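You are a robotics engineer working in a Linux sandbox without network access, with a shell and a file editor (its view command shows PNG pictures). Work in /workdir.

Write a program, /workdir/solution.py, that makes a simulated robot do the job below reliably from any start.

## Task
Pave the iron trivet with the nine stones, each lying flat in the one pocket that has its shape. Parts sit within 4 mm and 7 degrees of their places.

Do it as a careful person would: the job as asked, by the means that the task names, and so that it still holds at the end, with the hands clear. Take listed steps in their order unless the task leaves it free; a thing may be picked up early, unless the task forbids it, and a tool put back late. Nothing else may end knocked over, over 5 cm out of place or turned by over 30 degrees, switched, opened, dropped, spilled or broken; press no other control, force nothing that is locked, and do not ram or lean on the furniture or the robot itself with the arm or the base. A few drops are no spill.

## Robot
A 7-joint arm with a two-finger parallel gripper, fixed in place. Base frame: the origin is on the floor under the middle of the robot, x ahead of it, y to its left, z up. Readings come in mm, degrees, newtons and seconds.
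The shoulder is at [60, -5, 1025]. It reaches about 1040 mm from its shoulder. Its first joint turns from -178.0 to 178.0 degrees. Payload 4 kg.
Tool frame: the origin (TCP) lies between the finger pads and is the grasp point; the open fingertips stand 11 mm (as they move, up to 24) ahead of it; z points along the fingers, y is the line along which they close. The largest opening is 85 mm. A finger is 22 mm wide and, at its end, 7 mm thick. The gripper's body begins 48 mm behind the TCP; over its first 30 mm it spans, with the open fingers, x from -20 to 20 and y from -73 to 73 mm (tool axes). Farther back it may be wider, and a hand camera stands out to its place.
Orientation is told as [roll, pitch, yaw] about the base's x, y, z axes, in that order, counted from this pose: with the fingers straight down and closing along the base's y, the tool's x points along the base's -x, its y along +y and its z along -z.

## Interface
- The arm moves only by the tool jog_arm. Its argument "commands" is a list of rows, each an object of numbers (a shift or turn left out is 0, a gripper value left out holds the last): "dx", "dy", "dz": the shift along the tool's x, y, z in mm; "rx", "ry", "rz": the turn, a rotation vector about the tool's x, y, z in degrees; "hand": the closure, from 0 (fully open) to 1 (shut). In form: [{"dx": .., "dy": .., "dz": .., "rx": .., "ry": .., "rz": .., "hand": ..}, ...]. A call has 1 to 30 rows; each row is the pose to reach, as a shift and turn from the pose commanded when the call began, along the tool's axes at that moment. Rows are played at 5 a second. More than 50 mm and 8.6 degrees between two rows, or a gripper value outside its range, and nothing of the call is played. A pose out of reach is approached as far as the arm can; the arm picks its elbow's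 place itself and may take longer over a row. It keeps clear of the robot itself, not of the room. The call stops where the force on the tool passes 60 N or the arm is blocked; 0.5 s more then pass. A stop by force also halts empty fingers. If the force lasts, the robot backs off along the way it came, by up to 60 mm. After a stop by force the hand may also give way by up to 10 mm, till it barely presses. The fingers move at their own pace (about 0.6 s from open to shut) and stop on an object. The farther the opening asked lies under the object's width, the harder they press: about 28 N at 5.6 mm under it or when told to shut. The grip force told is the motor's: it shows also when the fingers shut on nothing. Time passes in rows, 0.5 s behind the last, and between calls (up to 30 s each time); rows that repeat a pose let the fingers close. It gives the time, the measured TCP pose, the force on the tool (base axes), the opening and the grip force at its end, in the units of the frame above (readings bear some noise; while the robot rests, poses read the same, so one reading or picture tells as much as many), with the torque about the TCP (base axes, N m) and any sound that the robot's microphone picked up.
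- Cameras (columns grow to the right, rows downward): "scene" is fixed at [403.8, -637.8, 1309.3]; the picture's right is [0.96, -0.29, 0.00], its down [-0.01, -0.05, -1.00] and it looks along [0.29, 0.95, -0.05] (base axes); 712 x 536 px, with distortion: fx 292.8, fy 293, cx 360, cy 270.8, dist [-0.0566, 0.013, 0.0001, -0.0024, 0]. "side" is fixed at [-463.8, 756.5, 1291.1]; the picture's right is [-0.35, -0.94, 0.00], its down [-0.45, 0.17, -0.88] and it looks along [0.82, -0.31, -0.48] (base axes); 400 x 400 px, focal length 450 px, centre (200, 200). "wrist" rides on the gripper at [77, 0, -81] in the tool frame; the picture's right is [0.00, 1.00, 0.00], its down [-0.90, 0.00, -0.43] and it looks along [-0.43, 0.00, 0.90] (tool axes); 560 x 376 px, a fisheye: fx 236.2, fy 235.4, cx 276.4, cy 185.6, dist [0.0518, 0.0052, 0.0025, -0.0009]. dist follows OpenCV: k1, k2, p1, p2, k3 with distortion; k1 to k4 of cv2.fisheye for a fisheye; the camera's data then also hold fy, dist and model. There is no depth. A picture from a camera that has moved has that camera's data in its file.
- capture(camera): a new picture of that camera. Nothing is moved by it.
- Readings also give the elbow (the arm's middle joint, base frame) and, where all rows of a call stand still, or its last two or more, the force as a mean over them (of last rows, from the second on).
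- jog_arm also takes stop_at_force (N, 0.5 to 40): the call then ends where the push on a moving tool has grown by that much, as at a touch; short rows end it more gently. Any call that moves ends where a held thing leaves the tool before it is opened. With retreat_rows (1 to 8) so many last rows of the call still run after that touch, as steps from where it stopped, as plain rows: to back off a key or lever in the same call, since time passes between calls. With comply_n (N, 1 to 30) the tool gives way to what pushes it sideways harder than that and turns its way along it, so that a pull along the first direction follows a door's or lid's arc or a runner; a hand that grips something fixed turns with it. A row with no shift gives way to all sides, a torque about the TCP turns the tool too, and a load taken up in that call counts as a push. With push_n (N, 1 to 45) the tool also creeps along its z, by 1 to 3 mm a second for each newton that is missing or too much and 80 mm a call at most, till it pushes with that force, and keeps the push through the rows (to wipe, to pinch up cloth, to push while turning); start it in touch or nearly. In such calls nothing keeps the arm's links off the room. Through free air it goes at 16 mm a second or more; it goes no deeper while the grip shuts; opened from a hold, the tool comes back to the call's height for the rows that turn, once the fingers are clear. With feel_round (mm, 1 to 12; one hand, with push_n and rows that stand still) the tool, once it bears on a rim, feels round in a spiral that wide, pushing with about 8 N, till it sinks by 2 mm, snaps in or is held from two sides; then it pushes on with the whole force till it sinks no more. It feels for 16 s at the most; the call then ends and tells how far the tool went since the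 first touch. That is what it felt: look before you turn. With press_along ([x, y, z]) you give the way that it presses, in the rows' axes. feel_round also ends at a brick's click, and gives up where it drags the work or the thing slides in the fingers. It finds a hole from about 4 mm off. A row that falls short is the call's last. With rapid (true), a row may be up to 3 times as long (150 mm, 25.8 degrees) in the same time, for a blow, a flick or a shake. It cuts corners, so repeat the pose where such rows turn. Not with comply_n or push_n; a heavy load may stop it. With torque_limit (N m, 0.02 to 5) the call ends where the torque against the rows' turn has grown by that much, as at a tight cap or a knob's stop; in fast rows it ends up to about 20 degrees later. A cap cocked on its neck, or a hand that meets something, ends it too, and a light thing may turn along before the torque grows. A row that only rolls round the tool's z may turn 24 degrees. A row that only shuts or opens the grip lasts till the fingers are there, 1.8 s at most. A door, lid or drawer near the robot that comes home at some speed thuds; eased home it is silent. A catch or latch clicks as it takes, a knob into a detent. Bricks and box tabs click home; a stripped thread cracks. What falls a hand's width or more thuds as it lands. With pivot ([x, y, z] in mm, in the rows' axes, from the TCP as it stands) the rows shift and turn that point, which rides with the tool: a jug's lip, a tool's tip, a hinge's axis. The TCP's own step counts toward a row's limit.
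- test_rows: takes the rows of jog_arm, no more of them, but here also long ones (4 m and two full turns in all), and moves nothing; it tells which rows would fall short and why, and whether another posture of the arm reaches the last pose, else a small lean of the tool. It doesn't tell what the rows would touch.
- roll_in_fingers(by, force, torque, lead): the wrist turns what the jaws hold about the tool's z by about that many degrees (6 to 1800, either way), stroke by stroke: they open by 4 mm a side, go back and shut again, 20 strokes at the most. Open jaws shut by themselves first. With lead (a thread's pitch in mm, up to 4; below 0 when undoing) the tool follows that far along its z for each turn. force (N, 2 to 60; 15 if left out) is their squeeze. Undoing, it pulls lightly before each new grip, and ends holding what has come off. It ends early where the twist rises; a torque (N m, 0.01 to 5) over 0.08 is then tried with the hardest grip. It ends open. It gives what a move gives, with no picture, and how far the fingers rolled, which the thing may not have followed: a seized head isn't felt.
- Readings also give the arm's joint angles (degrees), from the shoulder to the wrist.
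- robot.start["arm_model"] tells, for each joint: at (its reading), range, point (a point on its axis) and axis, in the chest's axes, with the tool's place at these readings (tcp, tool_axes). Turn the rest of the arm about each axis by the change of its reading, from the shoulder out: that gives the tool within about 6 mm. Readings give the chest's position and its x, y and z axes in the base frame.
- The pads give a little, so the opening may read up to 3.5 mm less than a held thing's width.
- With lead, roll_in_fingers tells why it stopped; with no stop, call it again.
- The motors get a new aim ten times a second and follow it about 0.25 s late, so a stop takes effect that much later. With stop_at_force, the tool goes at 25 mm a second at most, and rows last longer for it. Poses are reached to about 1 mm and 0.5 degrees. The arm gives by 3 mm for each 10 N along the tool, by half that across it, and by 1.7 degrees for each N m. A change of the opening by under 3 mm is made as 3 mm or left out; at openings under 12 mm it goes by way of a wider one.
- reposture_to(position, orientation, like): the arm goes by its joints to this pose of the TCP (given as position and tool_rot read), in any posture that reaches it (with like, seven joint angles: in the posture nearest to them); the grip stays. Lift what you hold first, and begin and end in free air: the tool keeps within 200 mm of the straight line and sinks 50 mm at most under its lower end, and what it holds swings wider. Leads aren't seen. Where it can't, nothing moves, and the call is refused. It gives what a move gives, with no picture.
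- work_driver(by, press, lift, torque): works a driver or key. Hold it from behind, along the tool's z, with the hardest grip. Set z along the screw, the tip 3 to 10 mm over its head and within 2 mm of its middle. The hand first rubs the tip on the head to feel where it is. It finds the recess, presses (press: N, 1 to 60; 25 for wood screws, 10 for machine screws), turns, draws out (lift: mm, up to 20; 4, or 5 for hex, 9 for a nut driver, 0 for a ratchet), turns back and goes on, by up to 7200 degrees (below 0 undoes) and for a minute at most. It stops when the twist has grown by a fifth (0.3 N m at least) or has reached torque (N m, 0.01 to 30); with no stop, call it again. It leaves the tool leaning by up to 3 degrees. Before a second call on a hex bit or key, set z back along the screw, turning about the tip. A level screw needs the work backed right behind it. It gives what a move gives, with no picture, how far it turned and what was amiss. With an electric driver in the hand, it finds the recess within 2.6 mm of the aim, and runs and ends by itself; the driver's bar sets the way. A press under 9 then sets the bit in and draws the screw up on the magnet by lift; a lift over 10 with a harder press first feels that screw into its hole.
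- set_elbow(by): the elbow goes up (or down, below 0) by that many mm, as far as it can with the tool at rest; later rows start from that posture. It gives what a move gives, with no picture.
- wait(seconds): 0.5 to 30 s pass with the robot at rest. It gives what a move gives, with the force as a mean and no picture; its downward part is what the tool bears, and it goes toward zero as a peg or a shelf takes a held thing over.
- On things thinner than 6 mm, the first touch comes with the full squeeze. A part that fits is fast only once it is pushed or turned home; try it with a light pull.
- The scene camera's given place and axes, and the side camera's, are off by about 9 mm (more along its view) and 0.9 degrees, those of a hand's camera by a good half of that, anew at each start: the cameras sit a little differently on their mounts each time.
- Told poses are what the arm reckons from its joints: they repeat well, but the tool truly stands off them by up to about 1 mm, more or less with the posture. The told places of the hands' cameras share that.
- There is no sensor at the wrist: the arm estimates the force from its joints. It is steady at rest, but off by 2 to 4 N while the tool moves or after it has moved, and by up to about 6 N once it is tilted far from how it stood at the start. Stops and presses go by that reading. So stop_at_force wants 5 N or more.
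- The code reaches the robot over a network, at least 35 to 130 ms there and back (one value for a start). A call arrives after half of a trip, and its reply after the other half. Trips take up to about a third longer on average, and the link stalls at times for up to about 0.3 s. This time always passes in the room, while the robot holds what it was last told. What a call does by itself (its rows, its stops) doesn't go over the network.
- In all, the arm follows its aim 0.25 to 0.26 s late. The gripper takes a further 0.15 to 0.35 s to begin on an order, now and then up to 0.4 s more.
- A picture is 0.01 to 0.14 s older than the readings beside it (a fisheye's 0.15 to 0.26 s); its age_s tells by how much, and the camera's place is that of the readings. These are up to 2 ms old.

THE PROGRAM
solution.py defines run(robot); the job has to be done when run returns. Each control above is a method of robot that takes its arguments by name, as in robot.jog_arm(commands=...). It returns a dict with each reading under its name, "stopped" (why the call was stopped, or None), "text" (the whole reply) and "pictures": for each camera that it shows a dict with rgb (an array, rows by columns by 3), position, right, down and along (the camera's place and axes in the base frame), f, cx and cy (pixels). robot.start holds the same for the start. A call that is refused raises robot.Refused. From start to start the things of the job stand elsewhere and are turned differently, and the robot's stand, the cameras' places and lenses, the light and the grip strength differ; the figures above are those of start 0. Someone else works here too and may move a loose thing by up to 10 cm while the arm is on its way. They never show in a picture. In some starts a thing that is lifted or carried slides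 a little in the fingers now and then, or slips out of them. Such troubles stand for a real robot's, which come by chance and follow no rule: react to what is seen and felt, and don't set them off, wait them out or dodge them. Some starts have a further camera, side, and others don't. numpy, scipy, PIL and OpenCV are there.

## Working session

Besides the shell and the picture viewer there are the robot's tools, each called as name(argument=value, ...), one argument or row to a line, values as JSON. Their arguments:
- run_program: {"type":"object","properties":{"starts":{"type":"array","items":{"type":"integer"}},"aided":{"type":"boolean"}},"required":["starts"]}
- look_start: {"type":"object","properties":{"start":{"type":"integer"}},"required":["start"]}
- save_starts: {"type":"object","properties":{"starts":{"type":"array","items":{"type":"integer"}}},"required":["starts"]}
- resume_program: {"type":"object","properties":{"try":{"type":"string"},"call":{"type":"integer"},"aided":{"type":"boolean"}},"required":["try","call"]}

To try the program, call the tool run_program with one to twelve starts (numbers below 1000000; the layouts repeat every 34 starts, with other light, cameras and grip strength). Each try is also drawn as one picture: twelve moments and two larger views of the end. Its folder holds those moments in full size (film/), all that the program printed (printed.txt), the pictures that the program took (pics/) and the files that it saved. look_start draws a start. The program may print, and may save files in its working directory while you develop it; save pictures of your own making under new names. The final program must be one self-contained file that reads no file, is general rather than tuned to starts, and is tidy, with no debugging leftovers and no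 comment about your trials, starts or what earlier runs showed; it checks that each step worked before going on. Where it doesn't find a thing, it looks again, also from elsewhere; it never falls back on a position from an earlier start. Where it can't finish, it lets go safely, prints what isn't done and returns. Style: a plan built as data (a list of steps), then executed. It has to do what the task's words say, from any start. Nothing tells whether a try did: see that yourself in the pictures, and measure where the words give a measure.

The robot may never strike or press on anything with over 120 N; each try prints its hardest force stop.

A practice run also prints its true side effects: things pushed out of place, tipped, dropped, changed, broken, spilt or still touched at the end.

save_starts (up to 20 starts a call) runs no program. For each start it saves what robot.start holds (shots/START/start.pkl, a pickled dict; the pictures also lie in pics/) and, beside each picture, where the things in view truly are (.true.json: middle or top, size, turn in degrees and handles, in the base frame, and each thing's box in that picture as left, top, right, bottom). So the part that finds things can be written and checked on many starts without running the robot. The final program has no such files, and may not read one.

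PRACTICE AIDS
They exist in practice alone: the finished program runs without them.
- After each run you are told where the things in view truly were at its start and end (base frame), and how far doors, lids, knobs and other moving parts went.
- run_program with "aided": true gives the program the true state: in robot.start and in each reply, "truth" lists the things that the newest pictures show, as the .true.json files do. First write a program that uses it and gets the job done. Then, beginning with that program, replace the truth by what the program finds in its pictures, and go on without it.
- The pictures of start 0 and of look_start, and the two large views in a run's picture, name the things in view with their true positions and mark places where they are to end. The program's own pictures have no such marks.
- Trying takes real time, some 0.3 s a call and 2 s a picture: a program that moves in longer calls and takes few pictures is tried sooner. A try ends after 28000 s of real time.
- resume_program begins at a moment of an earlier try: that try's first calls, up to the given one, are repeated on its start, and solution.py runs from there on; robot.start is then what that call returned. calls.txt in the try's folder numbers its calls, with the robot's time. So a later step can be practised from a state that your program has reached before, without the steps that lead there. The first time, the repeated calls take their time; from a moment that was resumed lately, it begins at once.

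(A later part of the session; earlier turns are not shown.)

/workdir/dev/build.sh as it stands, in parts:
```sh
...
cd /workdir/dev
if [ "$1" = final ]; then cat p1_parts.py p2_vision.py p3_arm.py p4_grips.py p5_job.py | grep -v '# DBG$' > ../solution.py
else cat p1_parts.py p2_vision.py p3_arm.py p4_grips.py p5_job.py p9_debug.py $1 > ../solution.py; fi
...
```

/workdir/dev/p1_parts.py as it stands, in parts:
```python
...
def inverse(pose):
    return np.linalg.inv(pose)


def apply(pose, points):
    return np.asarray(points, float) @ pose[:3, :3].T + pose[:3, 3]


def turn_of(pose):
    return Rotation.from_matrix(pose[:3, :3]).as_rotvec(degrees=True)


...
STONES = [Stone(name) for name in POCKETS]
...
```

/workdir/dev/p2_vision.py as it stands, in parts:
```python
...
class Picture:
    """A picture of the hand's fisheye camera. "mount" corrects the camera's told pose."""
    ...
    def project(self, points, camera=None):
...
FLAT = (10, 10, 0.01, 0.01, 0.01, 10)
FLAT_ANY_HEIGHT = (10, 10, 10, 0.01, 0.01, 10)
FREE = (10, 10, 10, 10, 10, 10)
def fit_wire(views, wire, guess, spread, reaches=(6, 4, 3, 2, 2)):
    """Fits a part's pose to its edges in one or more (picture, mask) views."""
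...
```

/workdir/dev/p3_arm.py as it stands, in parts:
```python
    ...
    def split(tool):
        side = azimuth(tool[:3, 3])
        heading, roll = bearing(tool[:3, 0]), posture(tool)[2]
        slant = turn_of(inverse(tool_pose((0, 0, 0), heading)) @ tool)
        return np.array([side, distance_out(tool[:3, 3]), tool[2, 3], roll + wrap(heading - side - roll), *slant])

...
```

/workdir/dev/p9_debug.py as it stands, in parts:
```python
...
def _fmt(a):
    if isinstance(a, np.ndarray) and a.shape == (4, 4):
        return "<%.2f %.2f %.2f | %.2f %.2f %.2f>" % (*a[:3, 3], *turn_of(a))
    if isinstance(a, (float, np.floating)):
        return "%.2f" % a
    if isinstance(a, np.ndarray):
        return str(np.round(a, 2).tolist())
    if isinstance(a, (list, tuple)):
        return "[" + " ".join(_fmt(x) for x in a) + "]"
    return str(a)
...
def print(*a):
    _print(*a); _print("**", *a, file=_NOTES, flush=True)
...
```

View /tmp/v/a.jpg

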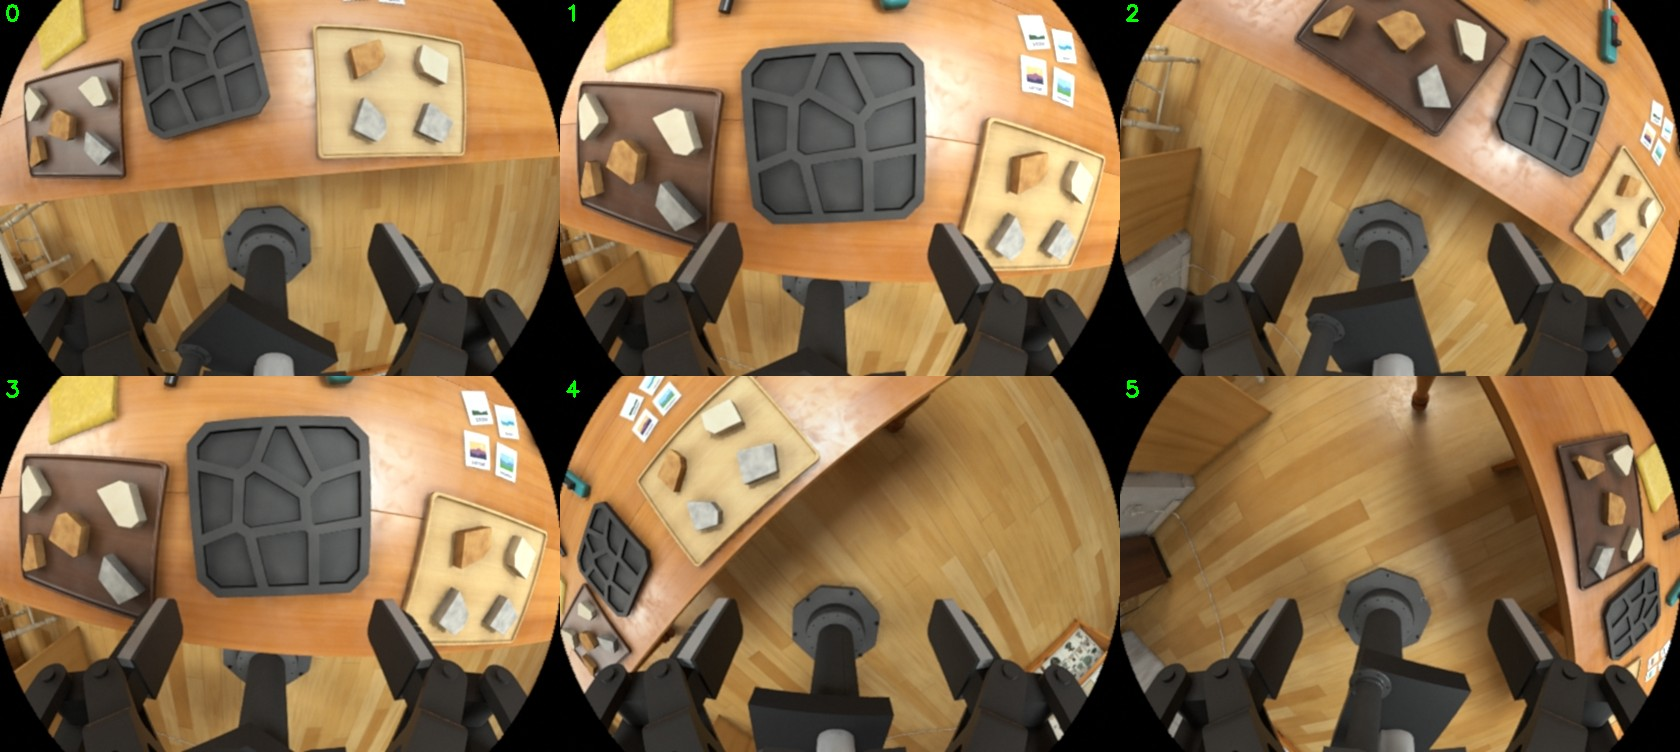

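```bash
cd /workdir/dev; cat > summ.py <<'E'
import sys,glob,re,numpy as np
for run in sorted(glob.glob(f'/workdir/runs/{int(sys.argv[1]):03d}_*')):
    L=open(run+'/notes.txt').read().split('\n'); print('=====',run.split('/')[-1])
    step='';pic=''
    for l in L:
        if l and not l.startswith((' ','*')): step=' '.join(l.split('[')[0].split()); continue
        if '[pic' in l: pic=l.strip(); continue
        nums=[float(x) for x in re.findall(r'-?\d+\.\d+',l)]
        show=l.startswith('**') or '!' in l or 'calibrated' in l or 'resting' in l
        if l.startswith('  in hand'): show=np.linalg.norm(nums[:3])>3.5 or np.linalg.norm(nums[3:6])>5 or nums[6]<0.8
        if l.startswith('  trivet'): show=np.linalg.norm(nums[:3])>2.5 or nums[6]<0.85
        if l.startswith('  before pick'): show=np.linalg.norm(nums[:3])>3 or nums[6]<0.72
        if l.startswith('  released'): show=np.linalg.norm(nums[:3])>1.8 or nums[6]<0.85
        if l.startswith('  in pocket'): show=nums[6]>3.5 or nums[7]>2.3
        if l.startswith('  inspect'): show=nums[6]<0.78 or nums[7]>2.3 or nums[8]>2.3
        if l.startswith('  grip'): show=abs(nums[0]-nums[1])>1.5
        if l.startswith('  spot'): show=nums[6]<0.85
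        if l.startswith('   found'): show=nums[-1]<0.72
        if show: print(step,pic,l.strip().replace('; the commanded pose now lies on the row\'s line, as far along as the tool got','').replace('the force on the tool changed by as much as was asked','FORCE').replace('; the commanded pose is now the measured one','')[:170])
E
python3 summ.py 8 | grep -v take_posture
```

```text
===== 008_start1
calibrate_camera 13.40 [pic 3] spot trivet <463.79 472.05 780.97 | 0.00 -0.01 35.69> 0.84 0.76 [0.22 0.23 0.24 0.43 0.54 0.55 0.58 0.84]
calibrate_camera 13.40 [pic 6] calibrated [-6.02, -0.11, 4.51] [0.02, -0.45, -0.82] <458.16 464.32 776.99 | -0.01 -0.00 36.32> 0.34
carry grey corner 67.90 [pic 13] !stop stopped in row 7: the held thing left the tool <193.58 -4.17 -1.26 | 0.16 6.51 -104.53> [0.50 0.70 0.70] [54.80 44.40 31.20 85.60 -22.40 54.90 32.60] 69.90
carry grey corner 67.90 [pic 13] ** grey corner: the stone slipped out of the fingers
pick grey corner 74.10 [pic 16] before pick <-0.71 -0.24 -0.00 | -0.00 -0.00 -1.33> 0.62 1.14 59.91
pick grey corner 74.10 [pic 16] !stop stopped in row 7: the held thing left the tool <-0.50 0.78 -1.70 | -0.42 -0.00 0.08> [1.80 0.20 -0.10] [38.40 50.60 21.60 68.70 -24.20 74.00 54.80] 85.00
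pick grey corner 74.10 [pic 16] ** grey corner: the stone slipped out of the fingers
find_stones 85.00 [pic 18] found grey corner <523.28 295.91 786.85 | 1.96 -8.48 156.77> <523.21 296.14 787.08 | 0.00 -0.00 156.06> 0.68 False
pick grey corner 89.90 [pic 19] before pick <-1.22 1.16 0.00 | 0.00 -0.00 0.86> 0.69 1.14 65.91
pick grey corner 89.90 [pic 20] in hand <-0.77 0.64 -1.82 | 3.09 -4.47 0.35> 0.91 0.88 48.70
insert grey corner 106.00 [pic 22] !stop stopped in row 10: FORCE <-0.94 0.90 -3.94 | 0.09 -0.19 -0.06> [-1.20 1.30 -0.20] [81.90 59.50 53.90 75.10 -44.40 70.90 -81.00] 112.10
insert grey corner 106.00 [pic 23] in pocket <-0.76 0.08 4.77 | -0.50 -1.47 -0.77> 5.59 [0.71 5.60]
pick brown corner 280.60 [pic 62] in hand <0.11 -0.46 -1.40 | -0.94 1.23 0.47> 0.79 0.81 51.90
inspect 340.80 [pic 75] ** All nine stones lie in their pockets.
===== 008_start12
find_trivet 8.10 [pic 0] spot trivet <488.72 299.01 791.52 | 0.00 -0.00 -37.01> 0.51 0.46 [0.27 0.30 0.32 0.32 0.36 0.40 0.40 0.51]
calibrate_camera 16.70 [pic 6] spot trivet <476.51 332.90 776.51 | 0.00 -0.01 -36.91> 0.84 0.73 [0.26 0.27 0.36 0.41 0.42 0.51 0.52 0.84]
calibrate_camera 16.70 [pic 7] calibrated [4.46, -5.16, -0.32] [-0.22, 0.57, -0.65] <475.64 325.28 776.74 | 0.01 0.00 -36.22> 0.35
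pick brown wedge 118.30 [pic 26] in hand <-0.06 -0.11 -0.55 | -0.24 -0.83 -0.48> 0.76 0.78 38.50
insert brown corner 286.30 [pic 58] trivet <-0.30 -0.00 0.00 | -0.01 -0.01 -0.00> 0.73 0.19
inspect 327.60 [pic 69] ** All nine stones lie in their pockets.
===== 008_start2
calibrate_camera 11.90 [pic 3] spot trivet <400.67 318.74 765.64 | 0.01 -0.00 41.13> 0.83 0.80 [0.22 0.25 0.27 0.31 0.51 0.53 0.57 0.83]
calibrate_camera 11.90 [pic 5] spot trivet <392.77 306.71 767.09 | -0.01 -0.00 41.05> 0.84 0.73 [0.21 0.28 0.34 0.51 0.53 0.54 0.84 0.84]
calibrate_camera 11.90 [pic 6] spot trivet <386.80 311.17 765.63 | -0.01 0.00 41.19> 0.84 0.84 [0.19 0.23 0.23 0.32 0.47 0.51 0.53 0.84]
calibrate_camera 11.90 [pic 6] calibrated [-5.45, 2.67, -9.14] [-0.42, -0.49, -0.27] <393.09 316.12 775.26 | -0.01 -0.01 41.25> 0.34
insert brown shield 105.50 [pic 21] in hand <2.95 1.84 6.47 | -1.15 1.15 0.50> 0.85 0.73 53.10
insert brown shield 105.50 [pic 22] in hand <-2.86 -1.81 -6.46 | 1.06 -0.74 -0.68> 0.91 0.65 53.10
insert brown shield 105.50 [pic 23] in hand <1.66 0.84 3.70 | -0.28 1.62 0.12> 0.80 0.74 53.10
insert brown shield 105.50 [pic 23] !stop stopped in row 6: FORCE <-0.41 -0.07 -4.69 | 0.09 0.20 -0.05> [-1.70 -1.70 1.60] [69.30 38.30 25.70 107.40 -24.30 36.80 12.80] 116.90
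insert brown shield 105.50 [pic 24] in pocket <-0.34 0.66 6.05 | 0.55 -3.55 -0.10> 7.38 [1.34 7.42]
insert brown shield 105.50 [pic 26] in hand <0.94 1.57 3.90 | -0.41 1.26 0.39> 0.85 0.73 53.10
insert brown shield 105.50 [pic 26] !stop stopped in row 5: FORCE <0.25 -1.42 -4.46 | 0.13 -0.03 -0.17> [-0.10 3.00 -2.00] [69.90 38.50 26.00 106.90 -23.10 37.50 11.70] 125.40
insert brown shield 105.50 [pic 27] in pocket <0.22 0.83 7.69 | -0.14 -3.67 0.43> 9.39 [1.92 9.43]
insert brown shield 105.50 [pic 29] !stop stopped in row 8: FORCE <-0.34 -0.46 -2.27 | 0.10 -0.30 -0.19> [0.30 1.00 1.50] [69.30 39.20 25.60 105.70 -22.70 38.90 11.40] 135.00
insert brown shield 105.50 [pic 30] in pocket <-0.80 -0.17 2.82 | -1.01 -1.84 0.95> 4.08 [1.17 4.09]
insert grey trapezium 262.90 [pic 59] in hand <-0.91 -1.85 3.95 | 1.52 2.22 1.34> 0.92 0.93 63.60
insert grey trapezium 262.90 [pic 60] in hand <-1.74 -1.92 3.95 | 1.19 1.19 0.76> 0.88 0.92 63.60
insert grey trapezium 262.90 [pic 61] in hand <-2.00 -2.21 4.41 | 1.18 1.05 0.54> 0.84 0.93 63.60
insert grey trapezium 262.90 [pic 61] ** grey trapezium: the fingers have no room with this grip
insert grey trapezium 262.90 [pic 61] resting place 0.09 <609.72 157.40 782.26 | 0.00 0.00 0.00>
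insert grey trapezium 262.90 [pic 61] !stop stopped in row 9: FORCE <1.27 -1.42 -14.37 | 0.10 -0.10 0.12> [-0.10 -0.30 1.70] [47.20 62.60 60.80 78.90 -51.40 66.20 -94.50] 277.20
pick grey block 290.30 [pic 64] before pick <-0.23 -0.58 -0.00 | -0.00 0.00 -0.69> 0.66 1.14 76.40
carry grey block 300.60 [pic 66] trivet <1.40 -0.84 0.03 | -0.01 0.01 -0.04> 0.72 0.35
insert grey block 305.40 [pic 67] trivet <0.04 0.14 0.14 | 0.01 0.05 0.04> 0.69 0.29
insert brown corner 368.30 [pic 79] !stop stopped in row 9: FORCE <-0.39 0.43 -2.42 | 0.04 0.24 0.07> [-2.30 0.60 1.10] [46.70 44.70 19.70 90.90 -22.60 47.10 34.10] 374.60
insert brown corner 368.30 [pic 80] in pocket <-0.51 -0.02 2.17 | 1.79 -1.93 -1.13> 4.00 [1.32 4.02]
inspect 380.00 [pic 84] inspect grey corner <-0.62 1.79 -0.25 | -0.69 -0.10 -1.36> 0.95 [2.45 0.61]
inspect 380.00 [pic 84] inspect beige long <-1.40 2.14 -0.10 | -0.46 0.17 0.43> 0.92 [2.65 0.32]
inspect 380.00 [pic 84] ** All nine stones lie in their pockets.
===== 008_start4
find_trivet 8.10 [pic 0] spot trivet <535.93 431.67 778.44 | 0.00 0.00 -43.79> 0.82 0.53 [0.34 0.34 0.37 0.50 0.50 0.52 0.55 0.82]
calibrate_camera 13.20 [pic 6] calibrated [1.97, 2.01, 0.57] [-0.25, 0.16, 0.33] <535.51 427.31 777.12 | 0.00 0.00 -44.09> 0.35
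find_stones 32.10 [pic 9] found beige long <601.08 38.10 780.72 | -9.04 0.87 -21.43> <601.08 38.86 779.79 | -0.00 -0.00 -24.37> 0.57 False
pick beige long 116.70 [pic 24] before pick <2.87 0.86 -0.00 | -0.00 0.00 1.10> 0.34 1.13 60.07
pick beige long 116.70 [pic 24] ** beige long: the stone is not where it was
pick grey block 218.80 [pic 48] before pick <-0.91 -0.44 -0.00 | -0.00 -0.00 0.06> 0.61 1.14 76.40
pick grey block 218.80 [pic 48] ** grey block: the stone is not where it was
insert grey block 242.00 [pic 54] !stop stopped in row 8: FORCE <-0.05 -0.15 -5.53 | -0.04 -0.02 0.03> [-0.80 1.20 -1.00] [49.20 60.60 31.20 57.20 -29.20 68.20 27.50] 247.90
insert grey block 242.00 [pic 55] in pocket <0.00 0.48 5.85 | 0.24 -0.08 0.02> 6.00 [0.57 6.00]
carry grey trapezium 266.30 [pic 59] trivet <-0.71 0.20 -0.05 | -0.03 -0.00 0.11> 0.84 0.42
set_down beige corner 327.10 [pic 70] resting place 0.18 <310.35 508.46 784.12 | 0.00 0.00 30.00>
inspect 377.20 [pic 81] ** All nine stones lie in their pockets.
===== 008_start6
calibrate_camera 13.70 [pic 6] calibrated [-4.47, -0.14, 6.28] [0.1, -0.53, 0.22] <478.15 467.10 776.84 | -0.00 -0.01 -39.27> 0.32
pick brown wedge 122.50 [pic 27] in hand <1.68 0.05 -2.30 | 0.74 1.66 0.71> 0.78 0.85 38.40
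carry brown wedge 138.10 [pic 28] in hand <0.69 -0.08 -1.78 | -1.57 3.34 -0.41> 0.79 0.86 38.40
pick grey trapezium 261.30 [pic 57] in hand <0.22 8.30 2.80 | -29.23 -0.77 0.81> 0.87 0.71 63.30
carry grey trapezium 273.50 [pic 58] ** grey trapezium: the pocket is out of reach with this grip
carry grey trapezium 273.50 [pic 58] resting place 0.09 <590.97 207.72 783.84 | 0.00 0.00 0.00>
carry grey trapezium 273.50 [pic 58] !stop stopped in row 9: FORCE <6.42 -2.28 -12.83 | -0.22 -0.30 0.09> [-1.60 -1.80 2.00] [7.10 51.00 5.50 85.00 -44.10 53.60 96.60] 289.20
carry grey trapezium 310.60 [pic 63] in hand <-0.03 1.25 -1.03 | -5.92 -0.21 1.04> 0.94 0.93 63.30
carry brown corner 339.30 [pic 69] in hand <0.32 0.17 -0.11 | -1.37 0.81 -0.09> 0.72 0.82 52.10
inspect 356.10 [pic 75] inspect beige centre <-1.24 -0.04 1.60 | -0.18 1.61 -0.23> 0.87 [1.92 2.58]
inspect 356.10 [pic 75] ** All nine stones lie in their pockets.
===== 008_start9
find_trivet 7.90 [pic 1] spot trivet <505.28 523.40 775.73 | -0.00 0.00 -37.52> 0.53 0.56 [0.21 0.21 0.22 0.23 0.37 0.49 0.51 0.53]
find_trivet 7.90 [pic 3] spot trivet <505.20 523.60 775.61 | -0.00 0.00 -37.46> 0.53 0.57 [0.22 0.24 0.31 0.46 0.48 0.49 0.49 0.53]
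find_trivet 7.90 [pic 4] spot trivet <511.21 477.87 803.59 | 0.00 0.00 -127.71> 0.38 0.73 [0.23 0.25 0.28 0.30 0.31 0.32 0.33 0.38]
find_trivet 7.90 [pic 5] spot trivet <260.20 644.36 784.21 | 0.00 -0.00 -51.50> 0.29 0.65 [0.20 0.25 0.26 0.26 0.27 0.27 0.29 0.29]
find_trivet 7.90 [pic 6] spot trivet <133.73 -765.31 753.07 | -0.00 -0.00 131.26> 0.38 0.52 [0.23 0.25 0.27 0.27 0.29 0.29 0.34 0.38]
find_trivet 7.90 [pic 7] spot trivet <206.30 716.70 775.28 | -0.00 -0.00 128.86> 0.33 0.64 [0.22 0.23 0.24 0.25 0.25 0.27 0.27 0.33]
find_trivet 7.90 [pic 7] ** find_trivet: the trivet was not found
```

```bash
cd /workdir/dev; cat > lib.py <<'E'
import sys,pickle,glob,cv2,numpy as np
np.set_printoptions(precision=2,suppress=True,linewidth=160)
def note(*a): pass
for f in ('p1_parts','p2_vision','p3_arm','p4_grips','p5_job'): exec(open(f'/workdir/dev/{f}.py').read())
BY={s.name:s for s in STONES}
def load(n,s): return pickle.load(open(f'/workdir/runs/{n:03d}_start{s}/log.pkl','rb'))
def pic(e): return Picture(e['data'],e['reading'],e['mount'])
def fm(a): return "<%.2f %.2f %.2f | %.2f %.2f %.2f>" % (*a[:3, 3], *turn_of(a))
def crop(p,items,centre=None,half=110,k=3,label=''):
    im=cv2.resize(p.data['rgb'][:,:,::-1],None,fx=k,fy=k,interpolation=cv2.INTER_CUBIC)
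    for stone,pose,col in items:
        for ring in (stone.top,stone.bottom):
            pts=np.linspace(ring,np.roll(ring,-1,0),8).reshape(-1,3)
            for u in p.project(apply(pose,pts)): cv2.circle(im,(int((u[0]+.5)*k),int((u[1]+.5)*k)),2 if ring is stone.top else 1,col,-1)
    c=p.project(items[0][1][:3,3]) if centre is None else np.array(centre)
    im=cv2.getRectSubPix(im,(2*half*k,2*half*k),(float(c[0]*k),float(c[1]*k)))
    cv2.putText(im,label,(5,20),0,.6,(0,255,0),2)
    return im
def sheet(ims,n=3):
    ims=list(ims)
    while len(ims)%n: ims.append(ims[0]*0)
    cv2.imwrite('/tmp/v/a.jpg',np.vstack([np.hstack(ims[i:i+n]) for i in range(0,len(ims),n)]),[1,90])
E
cat > /tmp/a.py <<'E'
exec(open('/workdir/dev/lib.py').read())
L=load(8,2); ims=[]
for i in (20,21,22,58,59,60):
    p=pic(L[i]); s=BY[L[i]['held']]
    ims.append(crop(p,[(s,p.tool@L[i+1]['in_hand'],(0,255,0)),(s,p.tool@L[i]['in_hand'],(0,0,255))],half=85,label=str(i)))
sheet(ims)
E
python3 /tmp/a.py; grep -n -A32 '^pick brown shield' ../runs/008_start2/notes.txt | cut -c1-150 | head -40
```

```text
64:pick brown shield 89.60 [87.10 39.00 53.20 114.60 -41.70 47.00 -58.00] [53.48 0.04 0.00]
65-  [pic 18]
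66-  before pick <-2.11 -0.79 0.00 | -0.00 0.00 -0.58> 0.86 1.13 71.48
67-  grip 53.48 53.10 27.10 <0.12 0.01 -0.36 | -0.30 0.10 -0.04>
68-  [pic 19]
69-  in hand <-0.41 -1.32 -0.59 | 1.21 1.06 -1.30> 0.92 0.76 53.10
70-carry brown shield 101.60 [29.20 48.50 22.40 74.00 -18.90 60.90 54.90]
71-  [pic 20]
72-  in hand <0.20 0.33 0.31 | -0.32 -0.36 0.44> 0.92 0.75 53.10
73-  trivet <0.43 -0.71 -0.10 | -0.11 0.04 0.03> 0.91 0.56
74-  aim 0.00 18.88 3.18
75-insert brown shield 105.50 [71.50 35.80 29.10 103.10 -21.30 45.80 10.50]
76-  [pic 21]
77-  in hand <2.95 1.84 6.47 | -1.15 1.15 0.50> 0.85 0.73 53.10
78-  trivet <0.05 -0.05 0.00 | -0.17 0.02 -0.01> 0.91 0.53
79-  aim 0.00 19.11 -3.05
80-  [pic 22]
81-  in hand <-2.86 -1.81 -6.46 | 1.06 -0.74 -0.68> 0.91 0.65 53.10
82-  trivet <-0.22 0.11 0.01 | -0.15 0.03 0.01> 0.91 0.60
83-  aim 0.00 18.83 2.97
84-  [pic 23]
85-  in hand <1.66 0.84 3.70 | -0.28 1.62 0.12> 0.80 0.74 53.10
86-  trivet <0.20 -0.21 0.11 | -0.12 0.02 0.02> 0.90 0.55
87-  aim 0.00 18.87 -0.96
88-  line up [0.62 4.84]
89-  line up [0.83 0.50]
90-  line up [0.54 1.49]
91-  !stop stopped in row 6: the force on the tool changed by as much as was asked; the commanded pose now lies on the row's line, as far along as the
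92-  down <-0.62 0.15 7.19 | 0.09 -0.19 0.06> [-1.70 -1.70 1.60] stopped in row 6: the force on the tool changed by as much as was asked; the commande
93-  [pic 24]
94-  in hand <0.27 0.51 -1.14 | 0.46 -3.36 -0.16> 0.92 0.61 53.10
95-  in pocket <-0.34 0.66 6.05 | 0.55 -3.55 -0.10> 7.38 [1.34 7.42]
96-  [pic 25]
```

View /tmp/v/a.jpg

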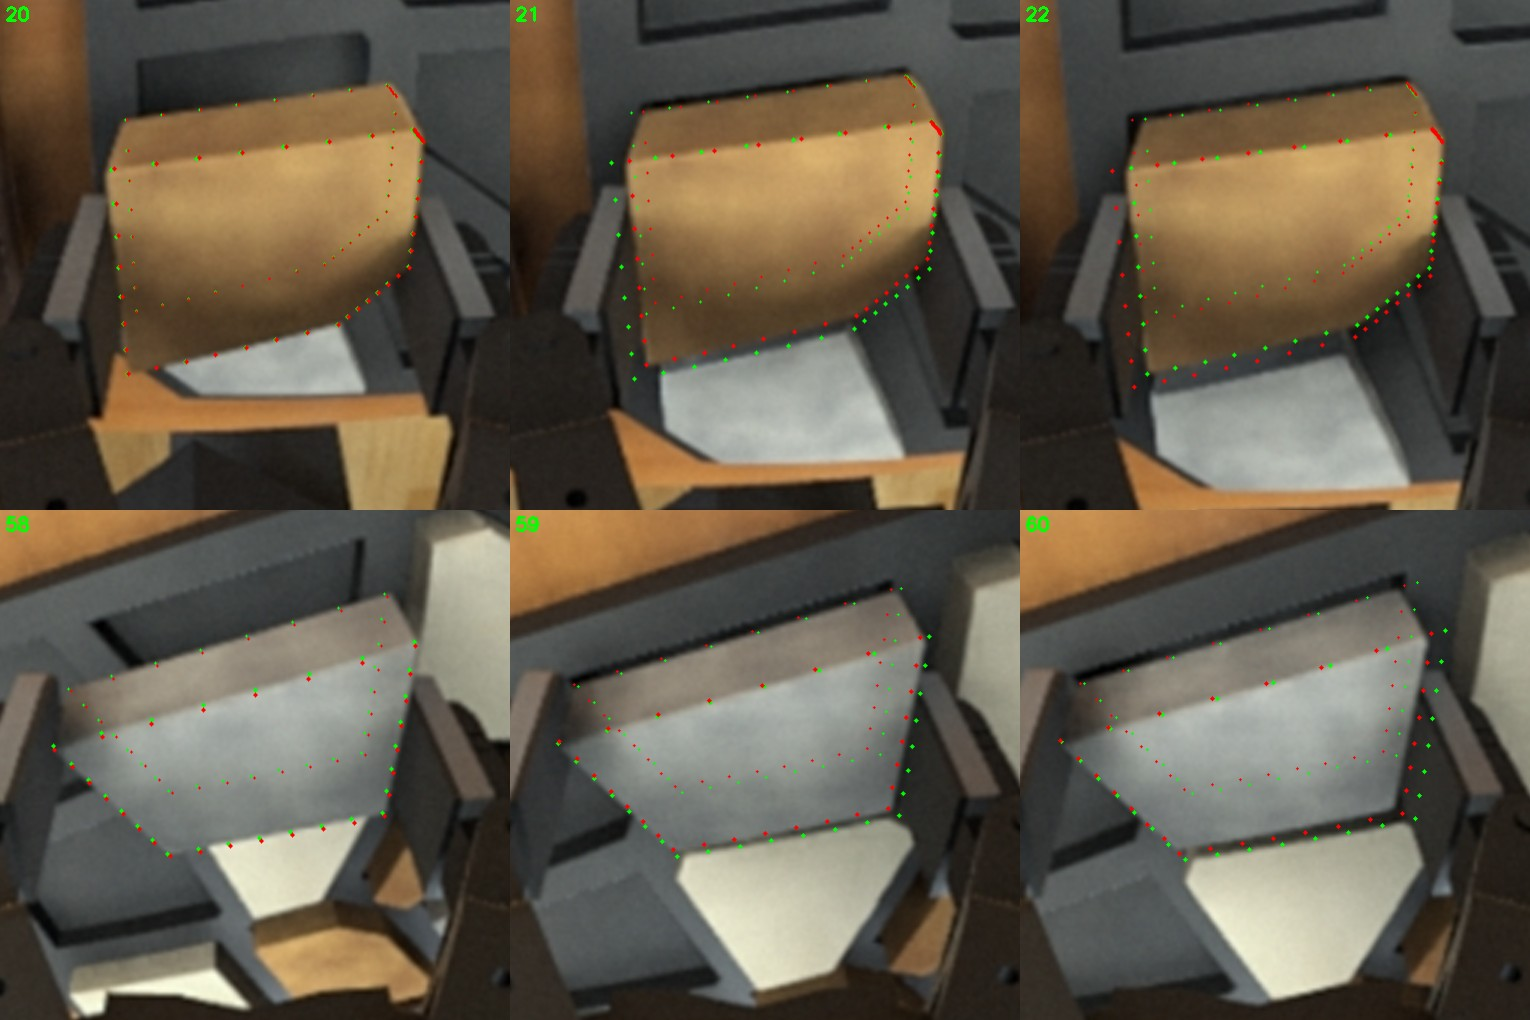

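```bash
cd /workdir/dev; cat > /tmp/a.py <<'E'
exec(open('/workdir/dev/lib.py').read())
ims=[]
for st,i,n in ((4,48,'grey block'),(2,64,'grey block'),(1,16,'grey corner'),(1,19,'grey corner'),(4,24,'beige long')):
    L=load(8,st); p=pic(L[i]); s=BY[n]; q=L[i]['loose'][n]
    f=fit_wire([(p,p.clear)],s.wire,q,FLAT); g=fit_wire([(p,p.clear)],s.wire,q,FLAT_ANY_HEIGHT);h=fit_wire([(p,p.clear)],s.wire,q,FREE)
    print(st,i,fm(q),f.score,fm(inverse(q)@g.pose),g.score,fm(inverse(q)@h.pose),h.score, L[i]['trivet'][2,3]+7)
    ims.append(crop(p,[(s,f.pose,(0,255,0))],half=85,label=f'{st}:{i}'))
L=load(8,6); i=57;p=pic(L[i]); s=BY[L[i]['held']]
ims.append(crop(p,[(s,p.tool@L[i+1]['in_hand'],(0,255,0)),(s,p.tool@L[i]['in_hand'],(0,0,255))],half=85,label=str(i)))
sheet(ims)
E
python3 /tmp/a.py
```

```text
4 48 <725.51 54.43 783.17 | 3.79 -0.89 -81.88> 0.606647544054126 <-0.79 -0.87 -1.12 | -0.00 -0.00 -0.25> 0.6111556763012342 <-0.93 -1.58 -1.52 | -3.85 -2.00 0.06> 0.8949373785339556 784.1170006188036
2 64 <639.31 26.48 781.75 | 3.73 -0.49 -71.05> 0.659006524201497 <-0.24 -0.76 -0.44 | -0.00 0.00 -0.65> 0.6552933237992264 <-0.35 -1.71 -1.41 | -3.56 -1.40 -0.29> 0.9358743075960719 782.2638487589143
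1 16 <524.16 286.90 788.07 | 16.64 -1.08 159.38> 0.6230900463693956 <-1.33 2.15 -3.28 | 0.00 0.00 0.49> 0.8355096475454931 <-0.78 1.50 -2.70 | -0.61 3.68 0.57> 0.8904542816996021 783.9871025068228
1 19 <523.28 295.91 786.85 | 1.96 -8.48 156.77> 0.6932960419780878 <-1.17 0.90 0.26 | 0.00 -0.00 0.95> 0.6942429545004869 <-2.01 1.04 -0.67 | 2.92 -5.77 -0.33> 0.8951202762778557 783.9871025068228
4 24 <601.08 38.10 780.72 | -9.04 0.87 -21.43> 0.3436490124173017 <1.47 3.45 5.68 | 0.00 0.00 0.97> 0.3406984769564782 <1.79 3.60 7.65 | -0.15 7.72 -1.14> 0.3592572771199164 784.1170006188036
```

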